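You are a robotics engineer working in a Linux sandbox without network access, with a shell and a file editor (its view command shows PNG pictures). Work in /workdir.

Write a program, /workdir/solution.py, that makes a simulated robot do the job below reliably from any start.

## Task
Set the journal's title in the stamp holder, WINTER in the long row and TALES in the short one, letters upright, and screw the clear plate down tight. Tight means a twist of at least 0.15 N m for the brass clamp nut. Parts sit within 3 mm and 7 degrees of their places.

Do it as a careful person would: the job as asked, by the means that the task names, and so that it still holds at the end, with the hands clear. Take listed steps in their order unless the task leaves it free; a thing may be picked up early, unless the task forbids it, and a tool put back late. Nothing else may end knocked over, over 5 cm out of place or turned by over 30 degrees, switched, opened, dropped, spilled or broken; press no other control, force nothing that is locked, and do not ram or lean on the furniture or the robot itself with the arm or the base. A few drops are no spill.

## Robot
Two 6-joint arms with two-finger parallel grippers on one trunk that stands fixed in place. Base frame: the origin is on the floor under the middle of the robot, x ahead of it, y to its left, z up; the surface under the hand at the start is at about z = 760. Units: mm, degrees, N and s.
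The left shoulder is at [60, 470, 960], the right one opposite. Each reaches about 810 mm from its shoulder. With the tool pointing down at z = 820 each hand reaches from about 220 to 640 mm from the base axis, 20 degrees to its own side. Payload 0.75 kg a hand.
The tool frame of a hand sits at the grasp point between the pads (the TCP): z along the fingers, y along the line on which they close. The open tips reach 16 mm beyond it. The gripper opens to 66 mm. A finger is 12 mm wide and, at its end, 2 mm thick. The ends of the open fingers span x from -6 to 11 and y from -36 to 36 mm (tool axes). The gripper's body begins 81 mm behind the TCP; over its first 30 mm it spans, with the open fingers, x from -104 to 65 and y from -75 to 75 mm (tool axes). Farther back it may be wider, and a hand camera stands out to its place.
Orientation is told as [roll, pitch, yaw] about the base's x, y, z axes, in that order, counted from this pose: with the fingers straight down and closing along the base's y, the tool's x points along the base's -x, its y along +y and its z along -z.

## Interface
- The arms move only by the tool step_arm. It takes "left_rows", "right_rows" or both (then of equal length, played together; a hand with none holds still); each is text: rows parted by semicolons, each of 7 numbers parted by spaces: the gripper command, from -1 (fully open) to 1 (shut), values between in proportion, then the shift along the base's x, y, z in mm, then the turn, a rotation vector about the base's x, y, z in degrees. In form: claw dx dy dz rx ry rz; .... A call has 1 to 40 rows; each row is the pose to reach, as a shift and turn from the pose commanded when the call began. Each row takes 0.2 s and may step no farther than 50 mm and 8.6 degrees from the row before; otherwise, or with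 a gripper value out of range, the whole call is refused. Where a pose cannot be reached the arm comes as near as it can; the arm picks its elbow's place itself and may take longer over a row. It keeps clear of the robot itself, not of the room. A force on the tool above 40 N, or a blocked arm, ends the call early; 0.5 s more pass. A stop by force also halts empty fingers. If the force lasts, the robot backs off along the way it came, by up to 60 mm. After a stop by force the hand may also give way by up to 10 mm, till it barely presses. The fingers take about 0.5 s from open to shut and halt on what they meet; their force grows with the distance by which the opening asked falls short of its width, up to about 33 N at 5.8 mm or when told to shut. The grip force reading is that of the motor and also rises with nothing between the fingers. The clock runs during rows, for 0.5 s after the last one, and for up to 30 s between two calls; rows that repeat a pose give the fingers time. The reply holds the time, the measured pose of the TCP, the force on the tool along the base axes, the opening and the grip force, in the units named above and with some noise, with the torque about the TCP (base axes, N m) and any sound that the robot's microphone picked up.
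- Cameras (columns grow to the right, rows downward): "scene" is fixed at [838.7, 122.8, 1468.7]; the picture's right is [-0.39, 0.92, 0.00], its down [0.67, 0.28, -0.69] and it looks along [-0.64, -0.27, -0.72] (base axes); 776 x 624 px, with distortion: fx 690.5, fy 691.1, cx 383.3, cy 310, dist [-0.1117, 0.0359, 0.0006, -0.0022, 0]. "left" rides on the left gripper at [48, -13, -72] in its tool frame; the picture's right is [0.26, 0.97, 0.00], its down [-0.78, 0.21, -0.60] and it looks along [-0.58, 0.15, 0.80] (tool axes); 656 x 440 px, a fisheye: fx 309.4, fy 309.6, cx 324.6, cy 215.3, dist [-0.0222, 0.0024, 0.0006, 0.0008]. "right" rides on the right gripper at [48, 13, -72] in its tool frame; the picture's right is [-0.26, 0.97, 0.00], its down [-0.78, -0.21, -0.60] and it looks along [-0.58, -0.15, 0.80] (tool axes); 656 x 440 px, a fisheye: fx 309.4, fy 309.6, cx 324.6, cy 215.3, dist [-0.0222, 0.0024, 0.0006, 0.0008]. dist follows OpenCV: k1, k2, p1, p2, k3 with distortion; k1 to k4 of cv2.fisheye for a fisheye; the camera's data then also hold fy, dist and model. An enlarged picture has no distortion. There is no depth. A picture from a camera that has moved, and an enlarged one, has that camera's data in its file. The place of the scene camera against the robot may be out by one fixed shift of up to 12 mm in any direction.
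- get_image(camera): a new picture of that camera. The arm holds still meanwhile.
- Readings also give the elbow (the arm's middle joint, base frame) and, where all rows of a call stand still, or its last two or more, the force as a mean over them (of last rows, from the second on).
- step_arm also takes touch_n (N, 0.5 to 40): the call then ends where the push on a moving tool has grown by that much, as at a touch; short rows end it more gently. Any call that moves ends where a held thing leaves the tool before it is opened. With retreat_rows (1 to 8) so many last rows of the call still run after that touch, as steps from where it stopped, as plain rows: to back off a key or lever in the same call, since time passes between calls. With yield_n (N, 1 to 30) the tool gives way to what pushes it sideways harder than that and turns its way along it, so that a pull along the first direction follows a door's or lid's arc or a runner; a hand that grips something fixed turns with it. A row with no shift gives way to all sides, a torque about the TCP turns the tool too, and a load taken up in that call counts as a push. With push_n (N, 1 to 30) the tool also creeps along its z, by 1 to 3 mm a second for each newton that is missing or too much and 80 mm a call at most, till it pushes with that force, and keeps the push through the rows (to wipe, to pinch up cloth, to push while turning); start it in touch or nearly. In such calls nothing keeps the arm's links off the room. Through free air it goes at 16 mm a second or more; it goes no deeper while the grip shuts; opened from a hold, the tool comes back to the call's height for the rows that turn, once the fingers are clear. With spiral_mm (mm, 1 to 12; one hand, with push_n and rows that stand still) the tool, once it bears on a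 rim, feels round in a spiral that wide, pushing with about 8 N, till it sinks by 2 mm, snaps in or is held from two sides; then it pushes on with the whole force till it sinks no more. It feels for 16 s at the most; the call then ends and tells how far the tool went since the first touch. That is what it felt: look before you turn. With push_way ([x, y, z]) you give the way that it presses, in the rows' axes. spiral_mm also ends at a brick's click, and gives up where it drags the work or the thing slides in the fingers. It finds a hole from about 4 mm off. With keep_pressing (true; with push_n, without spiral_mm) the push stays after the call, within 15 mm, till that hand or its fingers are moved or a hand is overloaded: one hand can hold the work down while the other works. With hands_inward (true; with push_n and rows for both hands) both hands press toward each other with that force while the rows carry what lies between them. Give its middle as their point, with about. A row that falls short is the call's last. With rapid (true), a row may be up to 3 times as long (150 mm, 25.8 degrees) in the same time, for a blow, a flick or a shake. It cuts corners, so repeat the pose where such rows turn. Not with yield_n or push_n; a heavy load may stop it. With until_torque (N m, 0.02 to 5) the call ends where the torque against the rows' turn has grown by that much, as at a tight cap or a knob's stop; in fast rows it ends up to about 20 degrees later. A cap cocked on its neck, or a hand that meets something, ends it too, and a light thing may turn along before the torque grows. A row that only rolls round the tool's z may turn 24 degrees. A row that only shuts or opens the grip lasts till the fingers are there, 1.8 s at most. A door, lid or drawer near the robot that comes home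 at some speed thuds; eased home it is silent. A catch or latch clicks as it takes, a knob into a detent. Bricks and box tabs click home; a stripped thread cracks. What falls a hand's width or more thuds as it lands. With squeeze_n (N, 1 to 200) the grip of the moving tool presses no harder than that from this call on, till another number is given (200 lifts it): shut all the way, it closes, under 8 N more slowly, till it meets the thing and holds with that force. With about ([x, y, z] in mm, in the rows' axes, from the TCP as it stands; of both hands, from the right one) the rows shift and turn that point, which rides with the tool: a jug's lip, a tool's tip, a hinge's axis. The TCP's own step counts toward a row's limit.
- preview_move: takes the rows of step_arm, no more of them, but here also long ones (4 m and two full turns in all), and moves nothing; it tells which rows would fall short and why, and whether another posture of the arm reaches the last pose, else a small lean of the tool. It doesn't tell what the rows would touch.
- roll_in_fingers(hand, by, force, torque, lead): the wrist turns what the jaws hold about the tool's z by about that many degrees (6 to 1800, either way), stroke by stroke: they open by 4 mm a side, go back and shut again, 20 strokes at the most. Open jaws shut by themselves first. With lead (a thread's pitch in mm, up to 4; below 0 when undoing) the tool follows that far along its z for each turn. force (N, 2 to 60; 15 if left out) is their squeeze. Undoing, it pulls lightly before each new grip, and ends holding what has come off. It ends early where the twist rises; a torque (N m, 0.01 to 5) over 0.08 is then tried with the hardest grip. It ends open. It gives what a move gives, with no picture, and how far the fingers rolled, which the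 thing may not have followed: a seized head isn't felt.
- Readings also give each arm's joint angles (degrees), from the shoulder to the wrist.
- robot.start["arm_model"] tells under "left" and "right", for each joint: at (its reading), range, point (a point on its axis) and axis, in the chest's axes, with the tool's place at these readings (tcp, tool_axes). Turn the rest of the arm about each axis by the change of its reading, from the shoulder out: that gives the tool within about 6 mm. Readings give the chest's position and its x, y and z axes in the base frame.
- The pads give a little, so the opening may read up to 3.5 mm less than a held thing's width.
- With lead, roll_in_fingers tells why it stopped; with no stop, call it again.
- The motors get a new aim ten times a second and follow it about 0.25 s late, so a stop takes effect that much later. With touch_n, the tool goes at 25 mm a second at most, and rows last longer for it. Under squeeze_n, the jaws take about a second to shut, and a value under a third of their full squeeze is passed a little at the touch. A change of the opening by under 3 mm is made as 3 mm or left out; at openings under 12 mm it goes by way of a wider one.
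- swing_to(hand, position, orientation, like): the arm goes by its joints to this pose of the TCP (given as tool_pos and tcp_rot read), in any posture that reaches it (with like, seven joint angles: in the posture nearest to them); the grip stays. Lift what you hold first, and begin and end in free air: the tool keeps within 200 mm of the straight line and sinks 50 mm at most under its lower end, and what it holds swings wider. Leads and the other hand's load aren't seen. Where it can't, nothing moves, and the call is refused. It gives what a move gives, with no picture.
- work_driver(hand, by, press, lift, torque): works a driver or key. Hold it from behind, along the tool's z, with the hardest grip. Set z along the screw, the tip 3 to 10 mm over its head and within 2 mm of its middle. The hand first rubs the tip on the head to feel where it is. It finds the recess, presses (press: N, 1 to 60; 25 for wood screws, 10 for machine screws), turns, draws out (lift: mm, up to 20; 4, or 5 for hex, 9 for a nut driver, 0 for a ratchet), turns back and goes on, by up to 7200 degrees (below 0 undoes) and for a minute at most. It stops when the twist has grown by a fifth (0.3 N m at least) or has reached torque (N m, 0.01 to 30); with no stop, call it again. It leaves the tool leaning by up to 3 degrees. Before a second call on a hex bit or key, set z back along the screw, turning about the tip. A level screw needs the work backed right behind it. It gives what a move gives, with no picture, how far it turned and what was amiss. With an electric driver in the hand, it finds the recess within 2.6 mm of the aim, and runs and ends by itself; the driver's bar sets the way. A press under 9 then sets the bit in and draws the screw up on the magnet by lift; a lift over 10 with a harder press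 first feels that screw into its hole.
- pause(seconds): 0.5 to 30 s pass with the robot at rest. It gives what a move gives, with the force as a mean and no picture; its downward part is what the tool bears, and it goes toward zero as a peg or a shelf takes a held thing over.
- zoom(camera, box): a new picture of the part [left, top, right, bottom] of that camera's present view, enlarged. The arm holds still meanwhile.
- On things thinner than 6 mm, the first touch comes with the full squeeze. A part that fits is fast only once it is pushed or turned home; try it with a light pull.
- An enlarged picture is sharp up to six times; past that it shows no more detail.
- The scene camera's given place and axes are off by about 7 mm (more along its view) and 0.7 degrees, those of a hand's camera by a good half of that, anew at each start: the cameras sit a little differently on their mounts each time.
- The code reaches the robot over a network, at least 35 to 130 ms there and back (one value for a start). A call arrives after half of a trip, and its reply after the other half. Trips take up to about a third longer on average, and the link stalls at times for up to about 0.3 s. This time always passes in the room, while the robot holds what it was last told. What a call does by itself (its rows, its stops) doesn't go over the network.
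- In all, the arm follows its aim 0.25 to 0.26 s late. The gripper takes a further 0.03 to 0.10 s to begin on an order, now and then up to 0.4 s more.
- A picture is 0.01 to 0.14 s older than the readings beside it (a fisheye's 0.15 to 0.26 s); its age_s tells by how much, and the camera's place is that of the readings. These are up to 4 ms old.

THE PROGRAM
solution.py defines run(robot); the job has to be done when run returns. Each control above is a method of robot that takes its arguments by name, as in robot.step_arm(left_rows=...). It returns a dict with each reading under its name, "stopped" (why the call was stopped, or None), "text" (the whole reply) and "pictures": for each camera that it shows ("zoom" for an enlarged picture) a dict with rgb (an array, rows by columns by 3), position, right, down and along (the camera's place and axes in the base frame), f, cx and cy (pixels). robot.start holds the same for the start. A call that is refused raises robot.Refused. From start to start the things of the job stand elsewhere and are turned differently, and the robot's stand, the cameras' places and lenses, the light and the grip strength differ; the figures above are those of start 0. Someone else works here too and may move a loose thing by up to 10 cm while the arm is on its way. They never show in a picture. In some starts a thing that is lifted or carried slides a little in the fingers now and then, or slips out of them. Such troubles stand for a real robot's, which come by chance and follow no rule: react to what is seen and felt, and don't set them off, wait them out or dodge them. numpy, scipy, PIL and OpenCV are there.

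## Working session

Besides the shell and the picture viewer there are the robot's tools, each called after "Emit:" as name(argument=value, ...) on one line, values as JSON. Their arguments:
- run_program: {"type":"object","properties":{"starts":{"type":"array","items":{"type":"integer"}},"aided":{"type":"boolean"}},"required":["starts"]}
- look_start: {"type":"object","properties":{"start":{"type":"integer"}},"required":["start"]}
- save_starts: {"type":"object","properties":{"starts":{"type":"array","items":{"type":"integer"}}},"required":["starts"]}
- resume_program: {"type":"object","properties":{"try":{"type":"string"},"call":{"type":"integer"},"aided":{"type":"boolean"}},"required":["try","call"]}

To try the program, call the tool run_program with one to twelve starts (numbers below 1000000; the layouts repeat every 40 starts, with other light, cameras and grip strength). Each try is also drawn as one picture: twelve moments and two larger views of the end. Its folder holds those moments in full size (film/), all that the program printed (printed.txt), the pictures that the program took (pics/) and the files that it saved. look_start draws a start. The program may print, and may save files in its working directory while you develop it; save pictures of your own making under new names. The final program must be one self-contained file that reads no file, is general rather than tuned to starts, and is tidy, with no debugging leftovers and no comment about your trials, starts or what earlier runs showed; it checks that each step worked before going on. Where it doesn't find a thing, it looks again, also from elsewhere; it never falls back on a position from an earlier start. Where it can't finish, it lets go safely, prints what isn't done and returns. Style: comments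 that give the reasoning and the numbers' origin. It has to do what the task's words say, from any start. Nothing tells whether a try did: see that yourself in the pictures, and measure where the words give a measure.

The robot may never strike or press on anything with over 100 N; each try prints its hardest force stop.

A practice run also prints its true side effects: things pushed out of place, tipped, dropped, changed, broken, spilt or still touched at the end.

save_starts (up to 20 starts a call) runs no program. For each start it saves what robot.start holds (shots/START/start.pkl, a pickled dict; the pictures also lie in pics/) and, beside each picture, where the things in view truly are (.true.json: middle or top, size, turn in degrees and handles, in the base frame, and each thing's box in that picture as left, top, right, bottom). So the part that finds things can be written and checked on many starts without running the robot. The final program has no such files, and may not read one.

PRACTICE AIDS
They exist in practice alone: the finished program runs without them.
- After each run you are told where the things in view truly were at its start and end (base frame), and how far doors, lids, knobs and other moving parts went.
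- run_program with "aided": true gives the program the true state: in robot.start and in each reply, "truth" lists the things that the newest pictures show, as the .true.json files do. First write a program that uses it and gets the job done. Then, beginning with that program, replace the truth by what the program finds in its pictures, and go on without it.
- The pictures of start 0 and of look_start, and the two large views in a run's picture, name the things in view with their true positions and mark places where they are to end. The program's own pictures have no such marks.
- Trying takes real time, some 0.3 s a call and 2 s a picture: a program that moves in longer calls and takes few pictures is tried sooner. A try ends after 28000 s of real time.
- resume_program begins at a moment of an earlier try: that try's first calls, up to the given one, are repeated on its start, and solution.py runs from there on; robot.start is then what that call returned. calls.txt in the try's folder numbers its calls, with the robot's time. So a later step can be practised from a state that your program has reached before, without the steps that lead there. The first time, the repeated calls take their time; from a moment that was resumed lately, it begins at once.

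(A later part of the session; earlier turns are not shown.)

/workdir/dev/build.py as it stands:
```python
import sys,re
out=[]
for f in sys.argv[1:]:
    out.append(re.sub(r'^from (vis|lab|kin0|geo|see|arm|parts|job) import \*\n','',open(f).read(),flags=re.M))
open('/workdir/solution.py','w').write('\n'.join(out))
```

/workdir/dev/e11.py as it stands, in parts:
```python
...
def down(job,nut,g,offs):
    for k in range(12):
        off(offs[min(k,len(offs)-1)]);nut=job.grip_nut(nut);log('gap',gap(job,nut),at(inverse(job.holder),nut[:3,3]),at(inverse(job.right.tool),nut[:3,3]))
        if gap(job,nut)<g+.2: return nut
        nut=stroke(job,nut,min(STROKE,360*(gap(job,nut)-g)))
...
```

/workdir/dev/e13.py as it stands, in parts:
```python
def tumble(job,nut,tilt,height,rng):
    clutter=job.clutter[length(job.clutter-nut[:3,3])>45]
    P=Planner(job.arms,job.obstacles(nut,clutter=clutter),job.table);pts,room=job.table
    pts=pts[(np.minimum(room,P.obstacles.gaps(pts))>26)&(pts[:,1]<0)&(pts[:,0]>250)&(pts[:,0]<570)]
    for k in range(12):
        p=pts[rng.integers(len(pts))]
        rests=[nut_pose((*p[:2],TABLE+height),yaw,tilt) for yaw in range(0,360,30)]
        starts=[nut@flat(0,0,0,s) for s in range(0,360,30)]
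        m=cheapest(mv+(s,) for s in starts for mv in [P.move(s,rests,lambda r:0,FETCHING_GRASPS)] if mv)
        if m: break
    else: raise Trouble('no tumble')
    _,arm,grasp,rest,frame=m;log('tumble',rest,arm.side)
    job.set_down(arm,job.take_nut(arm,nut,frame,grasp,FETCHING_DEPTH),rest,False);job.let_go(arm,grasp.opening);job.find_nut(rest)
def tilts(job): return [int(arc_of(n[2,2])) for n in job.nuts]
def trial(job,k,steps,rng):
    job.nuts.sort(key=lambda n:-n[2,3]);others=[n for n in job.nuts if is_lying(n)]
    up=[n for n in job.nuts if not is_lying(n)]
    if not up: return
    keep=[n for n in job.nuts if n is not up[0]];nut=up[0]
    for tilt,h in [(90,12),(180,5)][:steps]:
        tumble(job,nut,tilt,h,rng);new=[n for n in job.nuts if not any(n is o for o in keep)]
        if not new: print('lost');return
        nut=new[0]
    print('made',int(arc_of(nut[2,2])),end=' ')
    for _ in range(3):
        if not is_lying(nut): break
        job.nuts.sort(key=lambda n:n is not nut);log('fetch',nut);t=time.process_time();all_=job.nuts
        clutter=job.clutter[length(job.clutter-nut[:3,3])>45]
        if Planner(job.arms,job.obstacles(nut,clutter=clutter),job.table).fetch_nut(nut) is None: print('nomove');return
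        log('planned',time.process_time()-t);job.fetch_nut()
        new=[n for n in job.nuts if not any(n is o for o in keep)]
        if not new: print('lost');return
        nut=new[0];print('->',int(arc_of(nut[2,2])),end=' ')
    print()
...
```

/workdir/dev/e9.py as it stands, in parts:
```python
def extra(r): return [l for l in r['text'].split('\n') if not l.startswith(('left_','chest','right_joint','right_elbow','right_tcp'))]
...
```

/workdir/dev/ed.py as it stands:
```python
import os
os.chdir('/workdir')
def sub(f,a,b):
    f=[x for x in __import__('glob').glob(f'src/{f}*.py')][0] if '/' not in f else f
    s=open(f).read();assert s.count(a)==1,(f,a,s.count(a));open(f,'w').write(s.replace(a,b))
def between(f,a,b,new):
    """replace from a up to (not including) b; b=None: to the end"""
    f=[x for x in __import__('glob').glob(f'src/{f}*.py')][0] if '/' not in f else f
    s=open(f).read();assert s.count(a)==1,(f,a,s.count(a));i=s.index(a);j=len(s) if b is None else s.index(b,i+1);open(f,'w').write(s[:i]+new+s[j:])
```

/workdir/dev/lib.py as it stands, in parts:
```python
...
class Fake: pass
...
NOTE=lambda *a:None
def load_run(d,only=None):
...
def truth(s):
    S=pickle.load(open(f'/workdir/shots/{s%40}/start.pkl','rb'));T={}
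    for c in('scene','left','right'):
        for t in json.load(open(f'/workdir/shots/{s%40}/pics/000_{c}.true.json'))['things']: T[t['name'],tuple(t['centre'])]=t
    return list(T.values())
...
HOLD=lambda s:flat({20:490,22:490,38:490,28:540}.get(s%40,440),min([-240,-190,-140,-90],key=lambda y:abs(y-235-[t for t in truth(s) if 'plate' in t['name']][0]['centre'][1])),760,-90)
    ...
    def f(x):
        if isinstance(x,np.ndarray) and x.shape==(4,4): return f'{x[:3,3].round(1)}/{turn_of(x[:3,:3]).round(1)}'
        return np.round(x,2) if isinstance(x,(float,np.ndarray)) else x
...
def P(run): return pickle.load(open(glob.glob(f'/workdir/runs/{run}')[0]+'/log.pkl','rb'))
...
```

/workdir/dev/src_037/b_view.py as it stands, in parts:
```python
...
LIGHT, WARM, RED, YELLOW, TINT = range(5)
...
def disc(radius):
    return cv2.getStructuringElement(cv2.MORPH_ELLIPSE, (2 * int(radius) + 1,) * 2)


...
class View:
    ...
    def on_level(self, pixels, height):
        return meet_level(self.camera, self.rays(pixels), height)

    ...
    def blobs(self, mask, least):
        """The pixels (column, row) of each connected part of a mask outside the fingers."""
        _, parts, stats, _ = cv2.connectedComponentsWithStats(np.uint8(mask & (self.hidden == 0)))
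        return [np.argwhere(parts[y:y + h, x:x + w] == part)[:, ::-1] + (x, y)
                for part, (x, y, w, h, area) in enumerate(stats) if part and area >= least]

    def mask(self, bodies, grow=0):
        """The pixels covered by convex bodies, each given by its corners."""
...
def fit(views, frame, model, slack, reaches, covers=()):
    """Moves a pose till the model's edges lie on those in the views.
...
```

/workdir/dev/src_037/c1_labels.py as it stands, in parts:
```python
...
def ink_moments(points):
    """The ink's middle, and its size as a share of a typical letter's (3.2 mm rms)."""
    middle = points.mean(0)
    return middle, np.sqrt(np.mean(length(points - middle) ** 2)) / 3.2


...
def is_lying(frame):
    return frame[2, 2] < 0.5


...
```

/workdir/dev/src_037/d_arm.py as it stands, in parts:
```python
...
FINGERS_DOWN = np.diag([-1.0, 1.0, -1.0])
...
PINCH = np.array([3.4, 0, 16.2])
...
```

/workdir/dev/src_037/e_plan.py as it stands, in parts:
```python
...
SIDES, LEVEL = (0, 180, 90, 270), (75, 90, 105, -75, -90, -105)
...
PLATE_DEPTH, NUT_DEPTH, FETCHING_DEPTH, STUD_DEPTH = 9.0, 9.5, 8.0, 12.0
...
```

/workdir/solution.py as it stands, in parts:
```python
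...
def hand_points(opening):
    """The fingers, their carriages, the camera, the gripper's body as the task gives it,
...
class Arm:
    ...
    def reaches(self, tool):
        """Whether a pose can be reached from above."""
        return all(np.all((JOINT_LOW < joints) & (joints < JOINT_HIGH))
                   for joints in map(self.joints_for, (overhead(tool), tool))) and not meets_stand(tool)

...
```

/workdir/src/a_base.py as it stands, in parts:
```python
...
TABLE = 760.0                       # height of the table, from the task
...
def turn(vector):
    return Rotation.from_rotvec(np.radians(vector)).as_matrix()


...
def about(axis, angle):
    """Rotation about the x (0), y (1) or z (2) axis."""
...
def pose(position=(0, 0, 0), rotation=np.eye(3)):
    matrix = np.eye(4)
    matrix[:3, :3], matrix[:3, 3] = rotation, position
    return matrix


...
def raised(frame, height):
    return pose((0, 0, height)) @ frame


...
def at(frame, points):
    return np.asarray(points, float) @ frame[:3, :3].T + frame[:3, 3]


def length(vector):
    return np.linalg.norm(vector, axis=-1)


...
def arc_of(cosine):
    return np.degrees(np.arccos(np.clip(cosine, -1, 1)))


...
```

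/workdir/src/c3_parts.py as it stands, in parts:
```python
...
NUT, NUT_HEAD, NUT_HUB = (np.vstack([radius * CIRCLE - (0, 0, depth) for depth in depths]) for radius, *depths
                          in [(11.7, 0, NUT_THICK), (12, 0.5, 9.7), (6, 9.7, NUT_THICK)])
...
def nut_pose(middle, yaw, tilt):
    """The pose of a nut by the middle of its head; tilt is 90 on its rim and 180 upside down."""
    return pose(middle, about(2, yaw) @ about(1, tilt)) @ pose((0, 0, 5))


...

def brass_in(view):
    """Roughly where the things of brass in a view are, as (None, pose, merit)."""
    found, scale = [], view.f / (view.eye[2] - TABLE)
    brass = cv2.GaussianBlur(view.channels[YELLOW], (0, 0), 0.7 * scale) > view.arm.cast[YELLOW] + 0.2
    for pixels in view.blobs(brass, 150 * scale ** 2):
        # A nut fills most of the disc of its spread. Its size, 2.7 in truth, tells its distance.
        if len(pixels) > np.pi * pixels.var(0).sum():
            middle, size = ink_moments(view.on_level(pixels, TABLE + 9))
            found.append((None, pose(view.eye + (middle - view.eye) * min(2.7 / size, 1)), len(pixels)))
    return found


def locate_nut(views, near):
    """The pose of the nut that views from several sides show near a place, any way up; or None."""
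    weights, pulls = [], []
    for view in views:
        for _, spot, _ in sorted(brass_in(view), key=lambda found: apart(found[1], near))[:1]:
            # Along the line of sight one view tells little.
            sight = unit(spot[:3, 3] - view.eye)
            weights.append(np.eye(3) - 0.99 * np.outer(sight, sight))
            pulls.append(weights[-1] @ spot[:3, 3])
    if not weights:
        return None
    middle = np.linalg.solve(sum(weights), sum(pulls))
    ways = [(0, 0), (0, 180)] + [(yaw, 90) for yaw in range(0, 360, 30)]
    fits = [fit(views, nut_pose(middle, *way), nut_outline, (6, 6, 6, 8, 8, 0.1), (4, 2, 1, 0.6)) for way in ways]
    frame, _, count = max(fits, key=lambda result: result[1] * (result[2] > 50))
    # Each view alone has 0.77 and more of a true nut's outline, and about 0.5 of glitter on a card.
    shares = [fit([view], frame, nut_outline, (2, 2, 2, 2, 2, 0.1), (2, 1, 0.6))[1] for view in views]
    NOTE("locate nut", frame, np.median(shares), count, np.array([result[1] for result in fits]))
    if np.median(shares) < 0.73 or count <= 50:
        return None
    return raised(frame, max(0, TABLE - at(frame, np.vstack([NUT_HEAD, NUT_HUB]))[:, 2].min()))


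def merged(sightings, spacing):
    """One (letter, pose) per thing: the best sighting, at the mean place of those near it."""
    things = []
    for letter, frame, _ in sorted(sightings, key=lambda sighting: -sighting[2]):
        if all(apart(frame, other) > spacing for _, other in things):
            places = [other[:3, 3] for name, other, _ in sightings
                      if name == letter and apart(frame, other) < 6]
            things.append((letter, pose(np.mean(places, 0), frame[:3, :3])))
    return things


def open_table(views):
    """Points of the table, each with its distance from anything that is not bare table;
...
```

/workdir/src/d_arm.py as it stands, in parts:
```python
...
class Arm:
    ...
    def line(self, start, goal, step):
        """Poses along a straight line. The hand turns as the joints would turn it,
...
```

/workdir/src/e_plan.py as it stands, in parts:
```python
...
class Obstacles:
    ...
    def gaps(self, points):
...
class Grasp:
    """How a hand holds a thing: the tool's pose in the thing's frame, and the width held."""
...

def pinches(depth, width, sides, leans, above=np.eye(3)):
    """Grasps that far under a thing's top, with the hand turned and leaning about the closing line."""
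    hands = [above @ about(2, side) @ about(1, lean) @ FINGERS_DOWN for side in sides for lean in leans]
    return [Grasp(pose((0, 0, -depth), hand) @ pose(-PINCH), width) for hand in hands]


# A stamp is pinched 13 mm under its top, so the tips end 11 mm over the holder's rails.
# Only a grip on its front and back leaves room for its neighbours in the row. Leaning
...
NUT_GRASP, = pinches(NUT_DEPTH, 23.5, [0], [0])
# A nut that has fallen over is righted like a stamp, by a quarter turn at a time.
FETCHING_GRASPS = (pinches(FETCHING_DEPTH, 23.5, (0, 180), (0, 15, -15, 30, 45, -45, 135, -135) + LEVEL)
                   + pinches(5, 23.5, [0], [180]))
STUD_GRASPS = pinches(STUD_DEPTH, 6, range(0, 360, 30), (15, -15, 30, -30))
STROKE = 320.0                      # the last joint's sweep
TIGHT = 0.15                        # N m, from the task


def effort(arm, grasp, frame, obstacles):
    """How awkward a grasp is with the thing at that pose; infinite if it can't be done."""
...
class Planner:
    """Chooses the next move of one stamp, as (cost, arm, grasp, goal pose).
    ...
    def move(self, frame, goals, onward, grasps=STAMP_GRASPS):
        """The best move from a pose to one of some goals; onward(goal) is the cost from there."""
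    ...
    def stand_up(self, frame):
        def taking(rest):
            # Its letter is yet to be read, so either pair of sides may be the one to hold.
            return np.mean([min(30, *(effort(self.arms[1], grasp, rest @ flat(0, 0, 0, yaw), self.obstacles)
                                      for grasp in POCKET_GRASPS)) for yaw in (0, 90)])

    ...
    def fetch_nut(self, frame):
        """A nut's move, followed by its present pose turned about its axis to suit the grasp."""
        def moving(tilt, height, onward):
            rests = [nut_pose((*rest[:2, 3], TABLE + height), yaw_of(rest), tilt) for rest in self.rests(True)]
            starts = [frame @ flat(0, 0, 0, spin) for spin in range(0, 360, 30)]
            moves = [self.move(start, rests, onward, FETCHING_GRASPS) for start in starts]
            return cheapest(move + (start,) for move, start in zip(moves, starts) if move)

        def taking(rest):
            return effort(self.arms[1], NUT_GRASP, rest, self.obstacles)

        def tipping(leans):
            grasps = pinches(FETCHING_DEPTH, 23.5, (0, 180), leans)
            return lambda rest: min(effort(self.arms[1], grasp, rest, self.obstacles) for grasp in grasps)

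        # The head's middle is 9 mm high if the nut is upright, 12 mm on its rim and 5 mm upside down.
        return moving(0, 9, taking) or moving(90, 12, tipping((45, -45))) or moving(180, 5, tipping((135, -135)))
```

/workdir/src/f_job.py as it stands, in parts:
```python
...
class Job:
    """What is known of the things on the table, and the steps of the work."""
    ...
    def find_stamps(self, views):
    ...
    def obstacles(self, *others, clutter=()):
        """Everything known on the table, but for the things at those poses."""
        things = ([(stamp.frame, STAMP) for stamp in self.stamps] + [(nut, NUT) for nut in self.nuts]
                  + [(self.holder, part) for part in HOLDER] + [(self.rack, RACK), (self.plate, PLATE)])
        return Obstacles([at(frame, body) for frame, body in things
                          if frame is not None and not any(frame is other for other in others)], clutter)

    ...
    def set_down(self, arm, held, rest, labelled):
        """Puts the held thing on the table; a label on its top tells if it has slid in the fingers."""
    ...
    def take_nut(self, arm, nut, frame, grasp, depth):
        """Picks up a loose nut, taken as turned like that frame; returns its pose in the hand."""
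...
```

```bash
cd /workdir/dev; python3 - <<'E'
from ed import *
between('c3','def brass_in','def locate_nut','''def brass(view):
    """The pixels that show brass; the white gleams on a nut's facets are bridged."""
    scale = view.f / (view.eye[2] - TABLE)
    yellow = cv2.GaussianBlur(view.channels[YELLOW], (0, 0), 0.7 * scale) > view.arm.cast[YELLOW] + 0.2
    return cv2.morphologyEx(np.uint8(yellow), cv2.MORPH_CLOSE, disc(2 * scale)) > 0


def brass_in(view):
    """Roughly where the things of brass in a view are, as (None, pose, merit)."""
    found = []
    for pixels in view.blobs(brass(view), 150 * (view.f / (view.eye[2] - TABLE)) ** 2):
        # A nut fills most of the disc of its spread. Its size, 2.7 in truth, tells its distance.
        if len(pixels) > np.pi * pixels.var(0).sum():
            middle, size = ink_moments(view.on_level(pixels, TABLE + 9))
            found.append((None, pose(view.eye + (middle - view.eye) * min(2.7 / size, 1)), len(pixels)))
    return found


def brass_round(view, frame):
    """The share of brass in a band from 1.5 to 6 mm outside a nut's silhouette."""
    parts, scale = [at(frame, NUT_HEAD), at(frame, NUT_HUB)], view.f / length(frame[:3, 3] - view.eye)
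    band = view.mask(parts, 6 * scale) > view.mask(parts, 1.5 * scale)
    return np.sum(brass(view) & band) / max(band.sum(), 1)


''')
between('c3','    ways = [(0, 0), (0, 180)]','    return raised(frame, max(0','''    # It lies flat on one face, or on its rim, and then its x is upright.
    ways = [(0, 0), (0, 180)] + [(yaw, 90) for yaw in range(0, 360, 30)]
    fits = [fit(views, nut_pose(middle, yaw, tilt), nut_outline,
                (6, 6, 6, 15 if tilt == 90 else 0.01, 0.01, 0.01), (4, 2, 1, 0.6)) for yaw, tilt in ways]
    frame, share, count = max(fits, key=lambda result: result[1] * (result[2] > 50))
    # Gold glitter on a card has edges everywhere, but 0.03 and more of brass round them.
    around = np.mean([brass_round(view, frame) for view in views])
    NOTE("locate nut", frame, share, count, np.array([result[1] for result in fits]), around)
    if share < 0.45 or count <= 50 or around > 0.02:
        return None
''')
between('e_','def pinches','# A stamp is pinched','''def pinches(depth, width, sides, leans, above=np.eye(3), beyond=0):
    """Grasps that far under a thing's top, with the hand turned and leaning about the closing line.

    The tips of a hand that comes from the side pass beyond the thing's axis by that much.
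    """
    hands = [above @ about(2, side) @ about(1, lean) @ FINGERS_DOWN for side in sides for lean in leans]
    return [Grasp(pose((*(beyond * hand[:2, 2]), -depth), hand) @ pose(-PINCH), width) for hand in hands]


''')
between('e_','# A nut that has fallen over','STUD_GRASPS','''# A nut that has fallen over is righted like a stamp, by a quarter turn at a time.
# From its rim it is taken below its widest part, or it would be squeezed out.
RIGHTING_GRASPS, TIPPING_GRASPS, CARRYING_GRASPS = (
    pinches(FETCHING_DEPTH, 23.5, (0, 180), leans, beyond=4.5)
    for leans in [(45, -45), (135, -135), (0, 15, -15, 30) + LEVEL])
FETCHING_GRASPS = RIGHTING_GRASPS + TIPPING_GRASPS + CARRYING_GRASPS + pinches(5, 23.5, [0], [180])
''')
between('e_','        def taking(rest):\n            return effort(self.arms[1], NUT_GRASP',None,'''        # The head's middle is 9 mm high if the nut is upright, 12 mm on its rim and 5 mm upside down.
        return moving(0, 9, [NUT_GRASP]) or moving(90, 12, RIGHTING_GRASPS) or moving(180, 5, TIPPING_GRASPS)
''')
sub('e_','''        def moving(tilt, height, onward):
''','''        def moving(tilt, height, next_grasps):
            def onward(rest):
                return min(effort(self.arms[1], grasp, rest, self.obstacles) for grasp in next_grasps)

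''')
E
cat > t_n10.py <<'E'
from lib import *
import lib
from multiprocessing import Pool
def one(d):
    r=d.split('/')[-2];D,A,V=load_run(r,lambda i,p:'find_nut' in p['extra']['who']);T={c[0]:c[4] for c in D['calls'] if c[4]};out=[]
    prev=0;got=[]
    lib.NOTE=lambda *a:got.append(a)
    for l in D['log']:
        if l[1]=='locate nut':
            vs=[v for v in V if prev<v.extra['call']<=l[0]][-3:];prev=l[0]
            if not vs: continue
            v=vs[0];near=pose(v.eye+v.camera[:3,:3]@(175*np.array([0,-.24,.97])))
            got.clear();res=lib.locate_nut(vs,near)
            if not got: continue
            g=got[-1];f=g[1];c=at(f,(0,0,-7));tr=[t for n in T if l[0]-14<n<=l[0] for t in (T[n]['things'] if isinstance(T[n],dict) else T[n]) if 'nut' in t['name']]
            t=min(tr,key=lambda t:length(near[:2,3]-t['centre'][:2]),default=None);ok=bool(t and length(near[:2,3]-t['centre'][:2])<25)
            out.append((ok,r[9:],l[0],c.round().astype(int),int(round(arc_of(f[2,2]))),t['tilt'] if ok else None,round(g[2],2),g[3],round(g[5],3),res is not None,round(c[2]-t['centre'][2],1) if ok else None))
    return out
if __name__=='__main__':
    R=sum(Pool(2).map(one,sorted(glob.glob('/workdir/runs/%s_start*/log.pkl'%sys.argv[1]))),[])
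    Tr=[r for r in R if r[0]];F=[r for r in R if not r[0]];print(len(Tr),len(F))
    print('missed/wrong',*[r[1:] for r in Tr if not r[9] or abs(r[4]-r[5])>10],sep='\n')
    print('false accepted',*[r[1:] for r in F if r[9]],sep='\n')
    for t in(0,90,180): S=[r for r in Tr if abs(r[5]-t)<10];print(t,len(S),'share',np.percentile([r[6] for r in S],[0,5,50]),'around',max(r[8] for r in S),'dz',np.percentile([r[10] for r in S],[0,50,100])) if S else 0
    print('false around',sorted(r[8] for r in F if r[6]>.45 and r[7]>50)[:5])
E
time python3 t_n10.py '04[01]'
```

```text
127 96
missed/wrong
false accepted
('366', 272, array([ 317, -410,  773]), 0, None, np.float64(0.93), np.int64(224), np.float64(0.0), True, None)
('402', 544, array([ 275, -516,  770]), 90, None, np.float64(0.66), np.int64(92), np.float64(0.0), True, None)
0 102 share [0.61 0.65 0.78] around 0.0 dz [-2.4 -0.1  2.1]
90 21 share [0.45 0.47 0.6 ] around 0.0 dz [-0.8  0.8  2.2]
180 4 share [0.72 0.72 0.76] around 0.0 dz [-0.4   0.35  2.3 ]
false around [np.float64(0.0), np.float64(0.0), np.float64(0.049), np.float64(0.049), np.float64(0.053)]
real	2m26.187s
user	4m18.077s
sys	0m0.926s
```

```bash
cd /workdir/dev; sed -i 's/if share < 0.45 or count <= 50/if share < 0.4 or count <= 50/' ../src/c3_parts.py; cat > t_n11.py <<'E'
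from lib import *
from multiprocessing import Pool
def one(d):
    r=d.split('/')[-2];s=int(r.split('start')[1])
    try:
        D=P(r);first=[i for i,p in enumerate(D['views']) if 'scan' not in p['extra']['who']][0]
        D,A,V=load_run(r,lambda i,p:i<first)
    except Exception as e: return None
    if len(V)<10: return None
    b=[f for v in V for f in brass_in(v) if f[1][2,3]<TABLE+95];C=[f for _,f in merged(b,20)]
    N=[t['centre'] for t in truth(s) if 'nut' in t['name']];N=[n for i,n in enumerate(N) if all(length(np.subtract(n,m))>5 for m in N[:i])]
    return r,len(V),len(C),[round(min([length(c[:2,3]-n[:2]) for c in C],default=99)) for n in N],[sum(length(f[1][:2,3]-n[:2])<25 for f in b) for n in N]
if __name__=='__main__':
    R=[x for x in Pool(2).map(one,sorted(glob.glob('/workdir/runs/0[34][0149]_start*/log.pkl'))) if x]
    print(len(R),'cands',np.bincount([r[2] for r in R]),'dist',np.percentile([d for r in R for d in r[3]],[50,90,100]),'sightings',np.bincount([d for r in R for d in r[4]]))
    for r in R:
        if max(r[3])>18 or min(r[4])<2: print(r)
E
time python3 t_n11.py
```

```text
46 cands [ 0  0 15  6  8  7  8  2] dist [ 5.5  9.9 14. ] sightings [ 0  4 22 39 26  1]
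('031_start148', 20, 2, [8, 9], [np.int64(2), np.int64(1)])
('039_start341', 20, 2, [3, 4], [np.int64(4), np.int64(1)])
('040_start388', 20, 2, [8, 9], [np.int64(2), np.int64(1)])
('041_start428', 20, 3, [6, 8], [np.int64(2), np.int64(1)])
real	0m12.361s
user	0m21.905s
sys	0m1.317s
```

```bash
cd /workdir/dev; python3 - <<'E'
from ed import *
sub('dev/e13.py',"    job.set_down(arm,job.take_nut(arm,nut,frame,grasp,FETCHING_DEPTH),rest,False);job.let_go","    job.nut_near=lambda v,n,r=0:n\n    try: held=job.take_nut(arm,nut,frame,grasp,FETCHING_DEPTH)\n    finally: del job.nut_near\n    job.set_down(arm,held,rest,False);job.let_go")
sub('dev/e13.py',"P.move(s,rests,lambda r:0,FETCHING_GRASPS)","P.move(s,rests,lambda r:0 if tilt==180 or last else min(effort(job.right,g,r,P.obstacles) for g in TIPPING_GRASPS),FETCHING_GRASPS)")
sub('dev/e13.py',"def tumble(job,nut,tilt,height,rng):","def tumble(job,nut,tilt,height,rng,last):")
sub('dev/e13.py',"tumble(job,nut,tilt,h,rng);","tumble(job,nut,tilt,h,rng,steps==1);")
E
cd /workdir/dev; python3 build.py ../src/*.py h.py e13.py
```

```text
(no output)
```

Emit:
run_program(starts=[402,406,411,415,428,433], aided=true)

```text
start 402: the program ran to its end; ended at 1323 s after 534 calls; force stops 0; side effects: none; picture: runs/042_start402/film.png
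truly, at the start (base frame, mm): letter a stamp middle [412.0, 162.0, 787.0], turned -85.0 degrees; letter e stamp middle [417.0, 94.0, 787.0], turned -85.0 degrees; letter e stamp middle [420.0, 60.0, 787.0], turned -85.0 degrees; letter i stamp middle [366.0, 158.0, 787.0], turned -85.0 degrees; letter l stamp middle [475.0, 52.0, 781.0], turned -162.0 degrees; letter n stamp middle [372.0, 91.0, 787.0], turned -85.0 degrees; letter r stamp middle [320.0, 155.0, 787.0], turned -85.0 degrees; letter s stamp middle [323.0, 121.0, 787.0], turned -85.0 degrees; letter t stamp middle [326.0, 87.0, 787.0], turned -85.0 degrees; letter t stamp middle [328.0, 53.0, 787.0], turned -85.0 degrees; letter w stamp middle [318.0, -12.0, 781.0], turned 8.0 degrees; clear clamp plate middle [387.0, -356.0, 779.0], turned -88.0 degrees; brass clamp nut middle [460.0, -359.0, 767.0], turned -91.0 degrees; brass clamp nut middle [317.0, -443.0, 775.0], turned 80.0 degrees; stamp holder middle [440.0, -140.0, 793.0], turned -90.0 degrees; letter o stamp middle [374.0, 57.0, 787.0], turned -85.0 degrees
truly, at the end (base frame, mm): letter a stamp middle [412.0, 162.0, 787.0], turned -85.0 degrees; letter e stamp middle [417.0, 94.0, 787.0], turned -85.0 degrees; letter e stamp middle [420.0, 60.0, 787.0], turned -85.0 degrees; letter i stamp middle [366.0, 158.0, 787.0], turned -85.0 degrees; letter l stamp middle [475.0, 52.0, 781.0], turned -162.0 degrees; letter n stamp middle [372.0, 91.0, 787.0], turned -85.0 degrees; letter r stamp middle [320.0, 155.0, 787.0], turned -85.0 degrees; letter s stamp middle [323.0, 121.0, 787.0], turned -85.0 degrees; letter t stamp middle [326.0, 87.0, 787.0], turned -85.0 degrees; letter t stamp middle [328.0, 53.0, 787.0], turned -85.0 degrees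; letter w stamp middle [318.0, -12.0, 781.0], turned 8.0 degrees; clear clamp plate middle [387.0, -356.0, 779.0], turned -88.0 degrees; brass clamp nut middle [460.0, -359.0, 767.0], turned -91.0 degrees; brass clamp nut middle [345.0, -135.0, 771.0], turned 90.0 degrees; yellow bookmark string middle [699.0, -520.0, 768.0]; front leaf of the blue best-wishes card middle [740.0, -406.0, 763.0], turned to -0.0 degrees (shut 0.0, open 180.0)
truly, parts that move: journal cover turns from 0 (shut) to 192 (open) degrees: -0 at the start, -0 to -0 on the way, -0 at the end; third journal page turns from 0 (shut) to 178 (open) degrees: -0 at the start, -0 to -0 on the way, -0 at the end; front leaf of the bethlehem card turns from 0 (shut) to 180 (open) degrees: -0 at the start, -0 to -0 on the way, -0 at the end; front leaf of the blue best-wishes card turns from 0 (shut) to 180 (open) degrees: -0 at the start, -0 to -0 on the way, -0 at the end
[0, 0, 90]
made 89 -> 90 -> 90 -> 90 
T no tumble
T no tumble
[0, 90]

start 406: the program ran to its end; ended at 1306 s after 518 calls; force stops 0; side effects: none; picture: runs/042_start406/film.png
truly, at the start (base frame, mm): letter a stamp middle [416.0, 153.0, 787.0], turned -90.0 degrees; letter e stamp middle [416.0, 85.0, 787.0], turned -90.0 degrees; letter e stamp middle [416.0, 51.0, 787.0], turned -90.0 degrees; letter i stamp middle [460.0, 72.0, 781.0], turned -97.0 degrees; letter l stamp middle [370.0, 119.0, 787.0], turned -90.0 degrees; letter n stamp middle [370.0, 85.0, 787.0], turned -90.0 degrees; letter r stamp middle [324.0, 153.0, 787.0], turned -90.0 degrees; letter s stamp middle [324.0, 119.0, 787.0], turned -90.0 degrees; letter t stamp middle [324.0, 85.0, 787.0], turned -90.0 degrees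; letter t stamp middle [493.0, 54.0, 781.0], turned 75.0 degrees; letter w stamp middle [294.0, 175.0, 781.0], turned -98.0 degrees; clear clamp plate middle [387.0, -381.0, 779.0], turned -95.0 degrees; brass clamp nut middle [325.0, -340.0, 775.0], turned -95.0 degrees; brass clamp nut middle [319.0, -410.0, 775.0], turned -95.0 degrees; letter d stamp middle [416.0, 119.0, 787.0], turned -90.0 degrees; letter o stamp middle [370.0, 51.0, 787.0], turned -90.0 degrees
truly, at the end (base frame, mm): letter a stamp middle [416.0, 153.0, 787.0], turned -90.0 degrees; letter e stamp middle [416.0, 85.0, 787.0], turned -90.0 degrees; letter e stamp middle [416.0, 51.0, 787.0], turned -90.0 degrees; letter i stamp middle [460.0, 72.0, 781.0], turned -97.0 degrees; letter l stamp middle [370.0, 119.0, 787.0], turned -90.0 degrees; letter n stamp middle [370.0, 85.0, 787.0], turned -90.0 degrees; letter r stamp middle [324.0, 153.0, 787.0], turned -90.0 degrees; letter s stamp middle [324.0, 119.0, 787.0], turned -90.0 degrees; letter t stamp middle [324.0, 85.0, 787.0], turned -90.0 degrees; letter t stamp middle [493.0, 54.0, 781.0], turned 75.0 degrees; letter w stamp middle [294.0, 175.0, 781.0], turned -98.0 degrees; clear clamp plate middle [387.0, -381.0, 779.0], turned -95.0 degrees; brass clamp nut middle [325.0, -340.0, 775.0], turned -95.0 degrees; brass clamp nut middle [319.0, -410.0, 775.0], turned -95.0 degrees; front leaf of the blue best-wishes card middle [740.0, -406.0, 763.0], turned to -0.0 degrees (shut 0.0, open 180.0); front leaf of the birthday card middle [754.0, -393.0, 765.0], turned to -0.0 degrees (shut 0.0, open 180.0)
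truly, parts that move: journal cover turns from 0 (shut) to 192 (open) degrees: -0 at the start, -0 to -0 on the way, -0 at the end; third journal page turns from 0 (shut) to 178 (open) degrees: -0 at the start, -0 to -0 on the way, -0 at the end; front leaf of the bethlehem card turns from 0 (shut) to 180 (open) degrees: -0 at the start, -0 to -0 on the way, -0 at the end; front leaf of the blue best-wishes card turns from 0 (shut) to 180 (open) degrees: -0 at the start, -0 to -0 on the way, -0 at the end; front leaf of the birthday card turns from 0 (shut) to 180 (open) degrees: -0 at the start, -0 to -0 on the way, -0 at the end; front leaf of the gold-bordered star card turns from 0 (shut) to 180 (open) degrees: -0 at the start, -0 to -0 on the way, -0 at the end; front leaf of the navy silent night card turns from 0 (shut) to 180 (open) degrees: -0 at the start, -0 to -0 on the way, -0 at the end
[0, 0]
T no tumble
T no tumble
T no tumble
[0, 0]

start 411: the program ran to its end; ended at 1190 s after 472 calls; force stops 0; side effects: none; picture: runs/042_start411/film.png
truly, at the start (base frame, mm): letter a stamp middle [416.0, 153.0, 787.0], turned -90.0 degrees; letter e stamp middle [449.0, 102.0, 781.0], turned -132.0 degrees; letter e stamp middle [476.0, 58.0, 781.0], turned 51.0 degrees; letter i stamp middle [370.0, 153.0, 787.0], turned -90.0 degrees; letter l stamp middle [370.0, 119.0, 787.0], turned -90.0 degrees; letter n stamp middle [370.0, 85.0, 787.0], turned -90.0 degrees; letter r stamp middle [324.0, 153.0, 787.0], turned -90.0 degrees; letter s stamp middle [324.0, 119.0, 787.0], turned -90.0 degrees; letter t stamp middle [324.0, 85.0, 787.0], turned -90.0 degrees; letter t stamp middle [324.0, 51.0, 787.0], turned -90.0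 degrees; letter w stamp middle [324.0, 17.0, 787.0], turned -90.0 degrees; clear clamp plate middle [363.0, -375.0, 779.0], turned -69.0 degrees; brass clamp nut middle [466.0, -342.0, 767.0], turned 75.0 degrees; brass clamp nut middle [474.0, -422.0, 767.0], turned -31.0 degrees; letter d stamp middle [416.0, 119.0, 787.0], turned -90.0 degrees; letter o stamp middle [370.0, 51.0, 787.0], turned -90.0 degrees
truly, at the end (base frame, mm): letter a stamp middle [416.0, 153.0, 787.0], turned -90.0 degrees; letter e stamp middle [449.0, 102.0, 781.0], turned -132.0 degrees; letter e stamp middle [476.0, 58.0, 781.0], turned 51.0 degrees; letter i stamp middle [370.0, 153.0, 787.0], turned -90.0 degrees; letter l stamp middle [370.0, 119.0, 787.0], turned -90.0 degrees; letter n stamp middle [370.0, 85.0, 787.0], turned -90.0 degrees; letter r stamp middle [324.0, 153.0, 787.0], turned -90.0 degrees; letter s stamp middle [324.0, 119.0, 787.0], turned -90.0 degrees; letter t stamp middle [324.0, 85.0, 787.0], turned -90.0 degrees; letter t stamp middle [324.0, 51.0, 787.0], turned -90.0 degrees; letter w stamp middle [324.0, 17.0, 787.0], turned -90.0 degrees; clear clamp plate middle [363.0, -375.0, 779.0], turned -69.0 degrees; brass clamp nut middle [466.0, -342.0, 767.0], turned 75.0 degrees; brass clamp nut middle [474.0, -422.0, 767.0], turned -31.0 degrees; yellow bookmark string middle [699.0, -520.0, 768.0]; front leaf of the blue best-wishes card middle [740.0, -405.0, 763.0], turned to -0.0 degrees (shut 0.0, open 180.0)
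truly, parts that move: journal cover turns from 0 (shut) to 192 (open) degrees: -0 at the start, -0 to -0 on the way, -0 at the end; third journal page turns from 0 (shut) to 178 (open) degrees: -0 at the start, -0 to -0 on the way, -0 at the end; front leaf of the bethlehem card turns from 0 (shut) to 180 (open) degrees: -0 at the start, -0 to -0 on the way, -0 at the end; flap of the cream envelope turns from 0 (shut) to 180 (open) degrees: 0.3 at the start, 0.3 to 0.3 on the way, 0.3 at the end; front leaf of the blue best-wishes card turns from 0 (shut) to 180 (open) degrees: -0 at the start, -0 to -0 on the way, -0 at the end; front leaf of the gold-bordered star card turns from 0 (shut) to 180 (open) degrees: -0 at the start, -0 to -0 on the way, -0 at the end
[0, 0]
T no tumble
T no tumble
T no tumble
[0, 0]

start 415: the program ran to its end; ended at 1220 s after 495 calls; force stops 0; side effects: none; picture: runs/042_start415/film.png
truly, at the start (base frame, mm): letter a stamp middle [411.0, 153.0, 787.0], turned -92.0 degrees; letter e stamp middle [409.0, 85.0, 787.0], turned -92.0 degrees; letter e stamp middle [485.0, 71.0, 781.0], turned 25.0 degrees; letter i stamp middle [365.0, 154.0, 787.0], turned -92.0 degrees; letter l stamp middle [364.0, 120.0, 787.0], turned -92.0 degrees; letter n stamp middle [363.0, 86.0, 787.0], turned -92.0 degrees; letter r stamp middle [319.0, 155.0, 787.0], turned -92.0 degrees; letter s stamp middle [318.0, 121.0, 787.0], turned -92.0 degrees; letter t stamp middle [317.0, 87.0, 787.0], turned -92.0 degrees; letter t stamp middle [316.0, 53.0, 787.0], turned -92.0 degrees; letter w stamp middle [315.0, 19.0, 787.0], turned -92.0 degrees; clear clamp plate middle [387.0, -381.0, 779.0], turned -94.0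 degrees; brass clamp nut middle [323.0, -342.0, 775.0], turned -94.0 degrees; brass clamp nut middle [467.0, -412.0, 767.0], turned 13.0 degrees; stamp holder middle [440.0, -140.0, 793.0], turned -90.0 degrees; letter d stamp middle [410.0, 119.0, 787.0], turned -92.0 degrees
truly, at the end (base frame, mm): letter a stamp middle [411.0, 153.0, 787.0], turned -92.0 degrees; letter e stamp middle [409.0, 85.0, 787.0], turned -92.0 degrees; letter e stamp middle [485.0, 71.0, 781.0], turned 25.0 degrees; letter i stamp middle [365.0, 154.0, 787.0], turned -92.0 degrees; letter l stamp middle [364.0, 120.0, 787.0], turned -92.0 degrees; letter n stamp middle [363.0, 86.0, 787.0], turned -92.0 degrees; letter r stamp middle [319.0, 155.0, 787.0], turned -92.0 degrees; letter s stamp middle [318.0, 121.0, 787.0], turned -92.0 degrees; letter t stamp middle [317.0, 87.0, 787.0], turned -92.0 degrees; letter t stamp middle [316.0, 53.0, 787.0], turned -92.0 degrees; letter w stamp middle [315.0, 19.0, 787.0], turned -92.0 degrees; clear clamp plate middle [387.0, -381.0, 779.0], turned -94.0 degrees; brass clamp nut middle [323.0, -342.0, 775.0], turned -94.0 degrees; brass clamp nut middle [467.0, -412.0, 767.0], turned 13.0 degrees; front leaf of the blue best-wishes card middle [740.0, -406.0, 763.0], turned to -0.0 degrees (shut 0.0, open 180.0); front leaf of the birthday card middle [754.0, -393.0, 765.0], turned to -0.0 degrees (shut 0.0, open 180.0)
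truly, parts that move: journal cover turns from 0 (shut) to 192 (open) degrees: -0 at the start, -0 to -0 on the way, -0 at the end; third journal page turns from 0 (shut) to 178 (open) degrees: -0 at the start, -0 to -0 on the way, -0 at the end; front leaf of the bethlehem card turns from 0 (shut) to 180 (open) degrees: -0 at the start, -0 to -0 on the way, -0 at the end; front leaf of the blue best-wishes card turns from 0 (shut) to 180 (open) degrees: -0 at the start, -0 to -0 on the way, -0 at the end; front leaf of the birthday card turns from 0 (shut) to 180 (open) degrees: -0 at the start, -0 to -0 on the way, -0 at the end
[0, 0]
T no tumble
T no tumble
T no tumble
[0, 0]

start 428: the program ran to its end; ended at 1127 s after 473 calls; force stops 0; side effects: none; picture: runs/042_start428/film.png
truly, at the start (base frame, mm): letter a stamp middle [516.0, 153.0, 787.0], turned -90.0 degrees; letter e stamp middle [547.0, 152.0, 781.0], turned 3.0 degrees; letter e stamp middle [594.0, 59.0, 781.0], turned -58.0 degrees; letter i stamp middle [470.0, 153.0, 787.0], turned -90.0 degrees; letter l stamp middle [470.0, 119.0, 787.0], turned -90.0 degrees; letter n stamp middle [556.0, 65.0, 781.0], turned 66.0 degrees; letter r stamp middle [424.0, 153.0, 787.0], turned -90.0 degrees; letter s stamp middle [424.0, 119.0, 787.0], turned -90.0 degrees; letter t stamp middle [424.0, 85.0, 787.0], turned -90.0 degrees; letter t stamp middle [424.0, 51.0, 787.0], turned -90.0 degrees; letter w stamp middle [424.0, 17.0, 787.0], turned -90.0 degrees; clear clamp plate middle [472.0, -368.0, 779.0], turned -90.0 degrees; brass clamp nut middle [404.0, -451.0, 775.0], turned 137.0 degrees; brass clamp nut middle [547.0, -408.0, 767.0], turned 116.0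 degrees; letter o stamp middle [470.0, 51.0, 787.0], turned -90.0 degrees; letter stand middle [470.0, 85.0, 768.0], turned -90.0 degrees
truly, at the end (base frame, mm): letter a stamp middle [516.0, 153.0, 787.0], turned -90.0 degrees; letter e stamp middle [547.0, 152.0, 781.0], turned 3.0 degrees; letter e stamp middle [594.0, 59.0, 781.0], turned -58.0 degrees; letter i stamp middle [470.0, 153.0, 787.0], turned -90.0 degrees; letter l stamp middle [470.0, 119.0, 787.0], turned -90.0 degrees; letter n stamp middle [556.0, 65.0, 781.0], turned 66.0 degrees; letter r stamp middle [424.0, 153.0, 787.0], turned -90.0 degrees; letter s stamp middle [424.0, 119.0, 787.0], turned -90.0 degrees; letter t stamp middle [424.0, 85.0, 787.0], turned -90.0 degrees; letter t stamp middle [424.0, 51.0, 787.0], turned -90.0 degrees; letter w stamp middle [424.0, 17.0, 787.0], turned -90.0 degrees; clear clamp plate middle [472.0, -368.0, 779.0], turned -90.0 degrees; brass clamp nut middle [364.0, -52.0, 771.0], turned 30.0 degrees; brass clamp nut middle [547.0, -408.0, 767.0], turned 116.0 degrees; journal cover middle [682.0, -585.0, 799.0], turned to -0.0 degrees (shut 0.0, open 192.0); brown junk journal middle [688.0, -592.0, 779.0], turned -102.0 degrees
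truly, parts that move: journal cover turns from 0 (shut) to 192 (open) degrees: -0 at the start, -0 to -0 on the way, -0 at the end
[0, 0]
made 89 -> 89 -> 89 -> 89 
T no tumble
T no tumble
[89, 0]

start 433: the program ran to its end; ended at 1299 s after 517 calls; force stops 0; side effects: none; picture: runs/042_start433/film.png
truly, at the start (base frame, mm): letter a stamp middle [416.0, 203.0, 787.0], turned -90.0 degrees; letter e stamp middle [469.0, 132.0, 781.0], turned -101.0 degrees; letter e stamp middle [461.0, 105.0, 781.0], turned 92.0 degrees; letter i stamp middle [370.0, 203.0, 787.0], turned -90.0 degrees; letter l stamp middle [446.0, 211.0, 781.0], turned 71.0 degrees; letter n stamp middle [370.0, 135.0, 787.0], turned -90.0 degrees; letter r stamp middle [324.0, 203.0, 787.0], turned -90.0 degrees; letter s stamp middle [324.0, 169.0, 787.0], turned -90.0 degrees; letter t stamp middle [500.0, 114.0, 781.0], turned -40.0 degrees; letter t stamp middle [324.0, 101.0, 787.0], turned -90.0 degrees; letter w stamp middle [349.0, -19.0, 781.0], turned -24.0 degrees; clear clamp plate middle [393.0, -320.0, 779.0], turned -88.0 degrees; brass clamp nut middle [474.0, -328.0, 767.0], turned -157.0 degrees; brass clamp nut middle [309.0, -307.0, 775.0], turned -31.0 degrees; letter o stamp middle [370.0, 101.0, 787.0], turned -90.0 degrees; letter d stamp middle [416.0, 169.0, 787.0], turned -90.0 degrees
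truly, at the end (base frame, mm): letter a stamp middle [416.0, 203.0, 787.0], turned -90.0 degrees; letter e stamp middle [469.0, 132.0, 781.0], turned -101.0 degrees; letter e stamp middle [461.0, 105.0, 781.0], turned 92.0 degrees; letter i stamp middle [370.0, 203.0, 787.0], turned -90.0 degrees; letter l stamp middle [446.0, 211.0, 781.0], turned 71.0 degrees; letter n stamp middle [370.0, 135.0, 787.0], turned -90.0 degrees; letter r stamp middle [324.0, 203.0, 787.0], turned -90.0 degrees; letter s stamp middle [324.0, 169.0, 787.0], turned -90.0 degrees; letter t stamp middle [500.0, 114.0, 781.0], turned -40.0 degrees; letter t stamp middle [324.0, 101.0, 787.0], turned -90.0 degrees; letter w stamp middle [349.0, -19.0, 781.0], turned -24.0 degrees; clear clamp plate middle [393.0, -320.0, 779.0], turned -88.0 degrees; brass clamp nut middle [474.0, -328.0, 767.0], turned -157.0 degrees; brass clamp nut middle [309.0, -307.0, 775.0], turned -31.0 degrees; yellow bookmark string middle [699.0, -470.0, 768.0]; front leaf of the blue best-wishes card middle [740.0, -356.0, 763.0], turned to -0.0 degrees (shut 0.0, open 180.0)
truly, parts that move: journal cover turns from 0 (shut) to 192 (open) degrees: -0 at the start, -0 to -0 on the way, -0 at the end; front leaf of the bethlehem card turns from 0 (shut) to 180 (open) degrees: -0 at the start, -0 to -0 on the way, -0 at the end; front leaf of the blue best-wishes card turns from 0 (shut) to 180 (open) degrees: -0 at the start, -0 to -0 on the way, -0 at the end; front leaf of the birthday card turns from 0 (shut) to 180 (open) degrees: -0 at the start, -0 to -0 on the way, -0 at the end; front leaf of the gold-bordered star card turns from 0 (shut) to 180 (open) degrees: -0 at the start, -0 to -0 on the way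, -0 at the end
[0, 0]
T no tumble
T no tumble
T no tumble
[0, 0]
```

```bash
cd /workdir/dev; cp solution_037.py ../solution.py; python3 - <<'E'
from lib import *
D,A,_=load_run('042_start406',lambda i,p:False)
for tilt,h in((0,9),(90,12),(180,5)):
  for name,G in(('R',RIGHTING_GRASPS),('T',TIPPING_GRASPS)):
    for g in G:
        f=nut_pose((400,-300,TABLE+h),0,tilt);t=f@g.tool
        if arc_of(-t[2,2])<50:
            p=at(t,hand_points(g.opening));k=p[:,2].argmin()
            print(tilt,name,'lean %.0f'%arc_of(-t[2,2]),'low %.1f'%(p[k,2]-TABLE),hand_points(g.opening)[k],'pinch z %.1f'%(at(t,PINCH)[2]-TABLE),[int(A['right'].reaches(nut_pose((330,-200,TABLE+h),y,tilt)@g.tool)) for y in range(0,360,30)])
E
grep -n "RIGHTING_GRASPS\|LEVEL" ../src/*.py
```

```text
0 R lean 45 low -0.2 [-104.  -75.  -81.] pinch z 7.0 [1, 1, 1, 1, 0, 0, 0, 0, 0, 1, 1, 1]
0 R lean 45 low 3.5 [ 8.41 16.18 16.2 ] pinch z 7.0 [1, 0, 0, 1, 1, 1, 1, 0, 0, 1, 1, 0]
0 R lean 45 low -0.2 [-104.  -75.  -81.] pinch z 7.0 [0, 0, 0, 1, 1, 1, 1, 1, 1, 1, 0, 0]
0 R lean 45 low 3.5 [ 8.41 16.18 16.2 ] pinch z 7.0 [1, 0, 0, 1, 1, 0, 1, 0, 0, 1, 1, 1]
90 R lean 45 low 1.6 [-104.  -75.  -81.] pinch z 8.8 [1, 1, 1, 1, 0, 0, 0, 0, 0, 1, 1, 1]
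90 R lean 45 low 5.3 [ 8.41 16.18 16.2 ] pinch z 8.8 [1, 0, 0, 1, 1, 0, 1, 0, 0, 1, 1, 1]
90 T lean 45 low 5.3 [ 8.41 16.18 16.2 ] pinch z 8.8 [1, 0, 0, 1, 1, 1, 1, 0, 0, 1, 1, 0]
90 T lean 45 low 1.6 [-104.  -75.  -81.] pinch z 8.8 [0, 0, 0, 1, 1, 1, 1, 1, 1, 1, 0, 0]
180 T lean 45 low 3.5 [ 8.41 16.18 16.2 ] pinch z 7.0 [1, 0, 0, 1, 1, 1, 1, 0, 0, 1, 1, 0]
180 T lean 45 low -0.2 [-104.  -75.  -81.] pinch z 7.0 [1, 1, 1, 1, 0, 0, 0, 0, 0, 1, 1, 1]
180 T lean 45 low 3.5 [ 8.41 16.18 16.2 ] pinch z 7.0 [1, 0, 0, 1, 1, 0, 1, 0, 0, 1, 1, 1]
180 T lean 45 low -0.2 [-104.  -75.  -81.] pinch z 7.0 [0, 0, 0, 1, 1, 1, 1, 1, 1, 1, 0, 0]
../src/e_plan.py:51:SIDES, LEVEL = (0, 180, 90, 270), (75, 90, 105, -75, -90, -105)
../src/e_plan.py:54:STAMP_GRASPS = (pinches(13, 14, SIDES, (0, -15, 15, -30, 30, 60, 120, -120) + LEVEL) + RAISING_GRASPS
../src/e_plan.py:55:                + pinches(29, 14, SIDES, LEVEL)
../src/e_plan.py:62:RIGHTING_GRASPS, TIPPING_GRASPS, CARRYING_GRASPS = (
../src/e_plan.py:64:    for leans in [(45, -45), (135, -135), (0, 15, -15, 30) + LEVEL])
../src/e_plan.py:65:FETCHING_GRASPS = RIGHTING_GRASPS + TIPPING_GRASPS + CARRYING_GRASPS + pinches(5, 23.5, [0], [180])
../src/e_plan.py:167:        return moving(0, 9, [NUT_GRASP]) or moving(90, 12, RIGHTING_GRASPS) or moving(180, 5, TIPPING_GRASPS)
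```

```bash
cd /workdir/dev; python3 - <<'E'
from ed import *
between('e_','# A nut that has fallen over','STUD_GRASPS','''# A nut that has fallen over is righted like a stamp, by a quarter turn at a time. From its
# rim it is taken below its widest part, or it would be squeezed out; the gripper's body then
# clears the table only if the hand leans by a little less than half of that turn.
RIGHTING_GRASPS, TIPPING_GRASPS, CARRYING_GRASPS = (
    pinches(FETCHING_DEPTH, 23.5, (0, 180), leans, beyond=4.5)
    for leans in ([-46.5], [133.5], (0, 15, -15, 30) + LEVEL))
FETCHING_GRASPS = RIGHTING_GRASPS + TIPPING_GRASPS + CARRYING_GRASPS + pinches(5, 23.5, [0], [180])
''')
E
cat > t_n12.py <<'E'
from lib import *
from multiprocessing import Pool
def one(r):
    s=int(r.split('start')[1]);D,A,V=load_run(r,lambda i,p:i<20)
    rb=Fake();rb.start=D['start'];job=Job(rb);job.arms=job.left,job.right=A['left'],A['right']
    job.table,job.clutter=open_table(V);job.find_stamps(V);job.holder=HOLD(s);rng=np.random.default_rng(s);out=[]
    pts,room=job.table;pts=pts[(room>14)&(job.obstacles().gaps(pts)>14)&(pts[:,1]<-50)&(pts[:,1]>-520)&(pts[:,0]>250)&(pts[:,0]<580)]
    for k in range(8):
        p=pts[rng.integers(len(pts))];tilt,h=[(90,12),(180,5)][k%2];nut=nut_pose((*p[:2],TABLE+h),rng.uniform(0,360),tilt);o=[f'{p[:2]} {tilt}'];t=time.process_time()
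        for _ in range(4):
            if not is_lying(nut): break
            cl=job.clutter[length(job.clutter-nut[:3,3])>45]
            m=Planner(job.arms,job.obstacles(clutter=cl),job.table).fetch_nut(nut)
            if not m: o.append('NONE');break
            nut=m[3];o.append(f'-> {m[1].side[0]}{nut[:2,3].round()} {arc_of(nut[2,2]):.0f}')
        out.append(' '.join(o)+' %.0fs'%(time.process_time()-t))
    return r+'\n'+'\n'.join(out)
if __name__=='__main__': print(*Pool(2).map(one,['042_start402','042_start428','042_start433','042_start411']),sep='\n')
E
time python3 t_n12.py
```

```text
042_start402
[ 512. -168.] 90 -> r[ 304. -189.] 90 -> r[ 336. -136.] 0 1s
[ 496. -392.] 180 -> r[ 336. -136.] 180 -> r[ 336. -136.] 180 -> r[ 336. -136.] 180 -> r[ 336. -136.] 180 24s
[ 368. -152.] 90 NONE 0s
[ 384. -360.] 180 -> r[ 336. -136.] 180 -> r[ 336. -136.] 180 -> r[ 336. -136.] 180 -> r[ 336. -136.] 180 25s
[ 320. -104.] 90 -> r[ 304. -189.] 90 -> r[ 336. -136.] 0 3s
[ 464. -440.] 180 -> r[ 336. -136.] 180 -> r[ 336. -136.] 180 -> r[ 336. -136.] 180 -> r[ 336. -136.] 180 23s
[288. -72.] 90 -> r[ 304. -189.] 90 -> r[ 336. -136.] 0 2s
[ 304. -232.] 180 -> r[ 336. -136.] 180 -> r[ 336. -136.] 180 -> r[ 336. -136.] 180 -> r[ 336. -136.] 180 23s
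042_start428
[ 560. -376.] 90 -> r[400. -45.] 90 -> r[336. -72.] 0 5s
[ 320. -184.] 180 -> r[ 400. -205.] 90 -> r[336. -72.] 0 2s
[ 352. -248.] 90 -> r[400. -45.] 90 -> r[336. -72.] 0 4s
[ 320. -344.] 180 NONE 0s
[ 416. -152.] 90 -> r[400. -45.] 90 -> r[336. -72.] 0 3s
[336. -88.] 180 -> r[ 400. -205.] 90 -> r[336. -72.] 0 2s
[ 352. -184.] 90 -> r[400. -45.] 90 -> r[336. -72.] 0 3s
[ 448. -104.] 180 -> r[ 400. -205.] 90 -> r[336. -72.] 0 2s
042_start433
[ 256. -376.] 90 NONE 1s
[ 384. -328.] 180 -> r[272. -72.] 180 -> r[272. -72.] 180 -> r[272. -72.] 180 -> r[272. -72.] 180 14s
[368. -72.] 90 NONE 0s
[ 352. -136.] 180 -> r[272. -72.] 180 -> r[272. -72.] 180 -> r[272. -72.] 180 -> r[272. -72.] 180 14s
[ 288. -440.] 90 -> r[304. -77.] 90 -> r[272. -72.] 0 1s
[ 256. -360.] 180 -> r[272. -72.] 180 -> r[272. -72.] 180 -> r[272. -72.] 180 -> r[272. -72.] 180 9s
[ 400. -488.] 90 -> r[304. -77.] 90 -> r[272. -72.] 0 2s
[ 352. -104.] 180 -> r[272. -72.] 180 -> r[272. -72.] 180 -> r[272. -72.] 180 -> r[272. -72.] 180 14s
042_start411
[ 528. -392.] 90 -> r[304. -45.] 90 -> r[304. -40.] 0 3s
[ 576. -456.] 180 -> r[ 304. -195.] 90 -> r[304. -40.] 0 2s
[ 352. -504.] 90 -> r[304. -45.] 90 -> r[304. -40.] 0 2s
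[ 352. -152.] 180 -> r[ 304. -195.] 90 -> r[304. -40.] 0 2s
[ 320. -264.] 90 -> r[304. -45.] 90 -> r[304. -40.] 0 3s
[ 288. -136.] 180 -> r[ 304. -195.] 90 -> r[304. -40.] 0 2s
[ 336. -152.] 90 -> r[304. -45.] 90 -> r[304. -40.] 0 3s
[ 480. -312.] 180 -> r[ 304. -195.] 90 -> r[304. -40.] 0 2s
real	1m48.155s
user	3m31.530s
sys	0m0.551s
```

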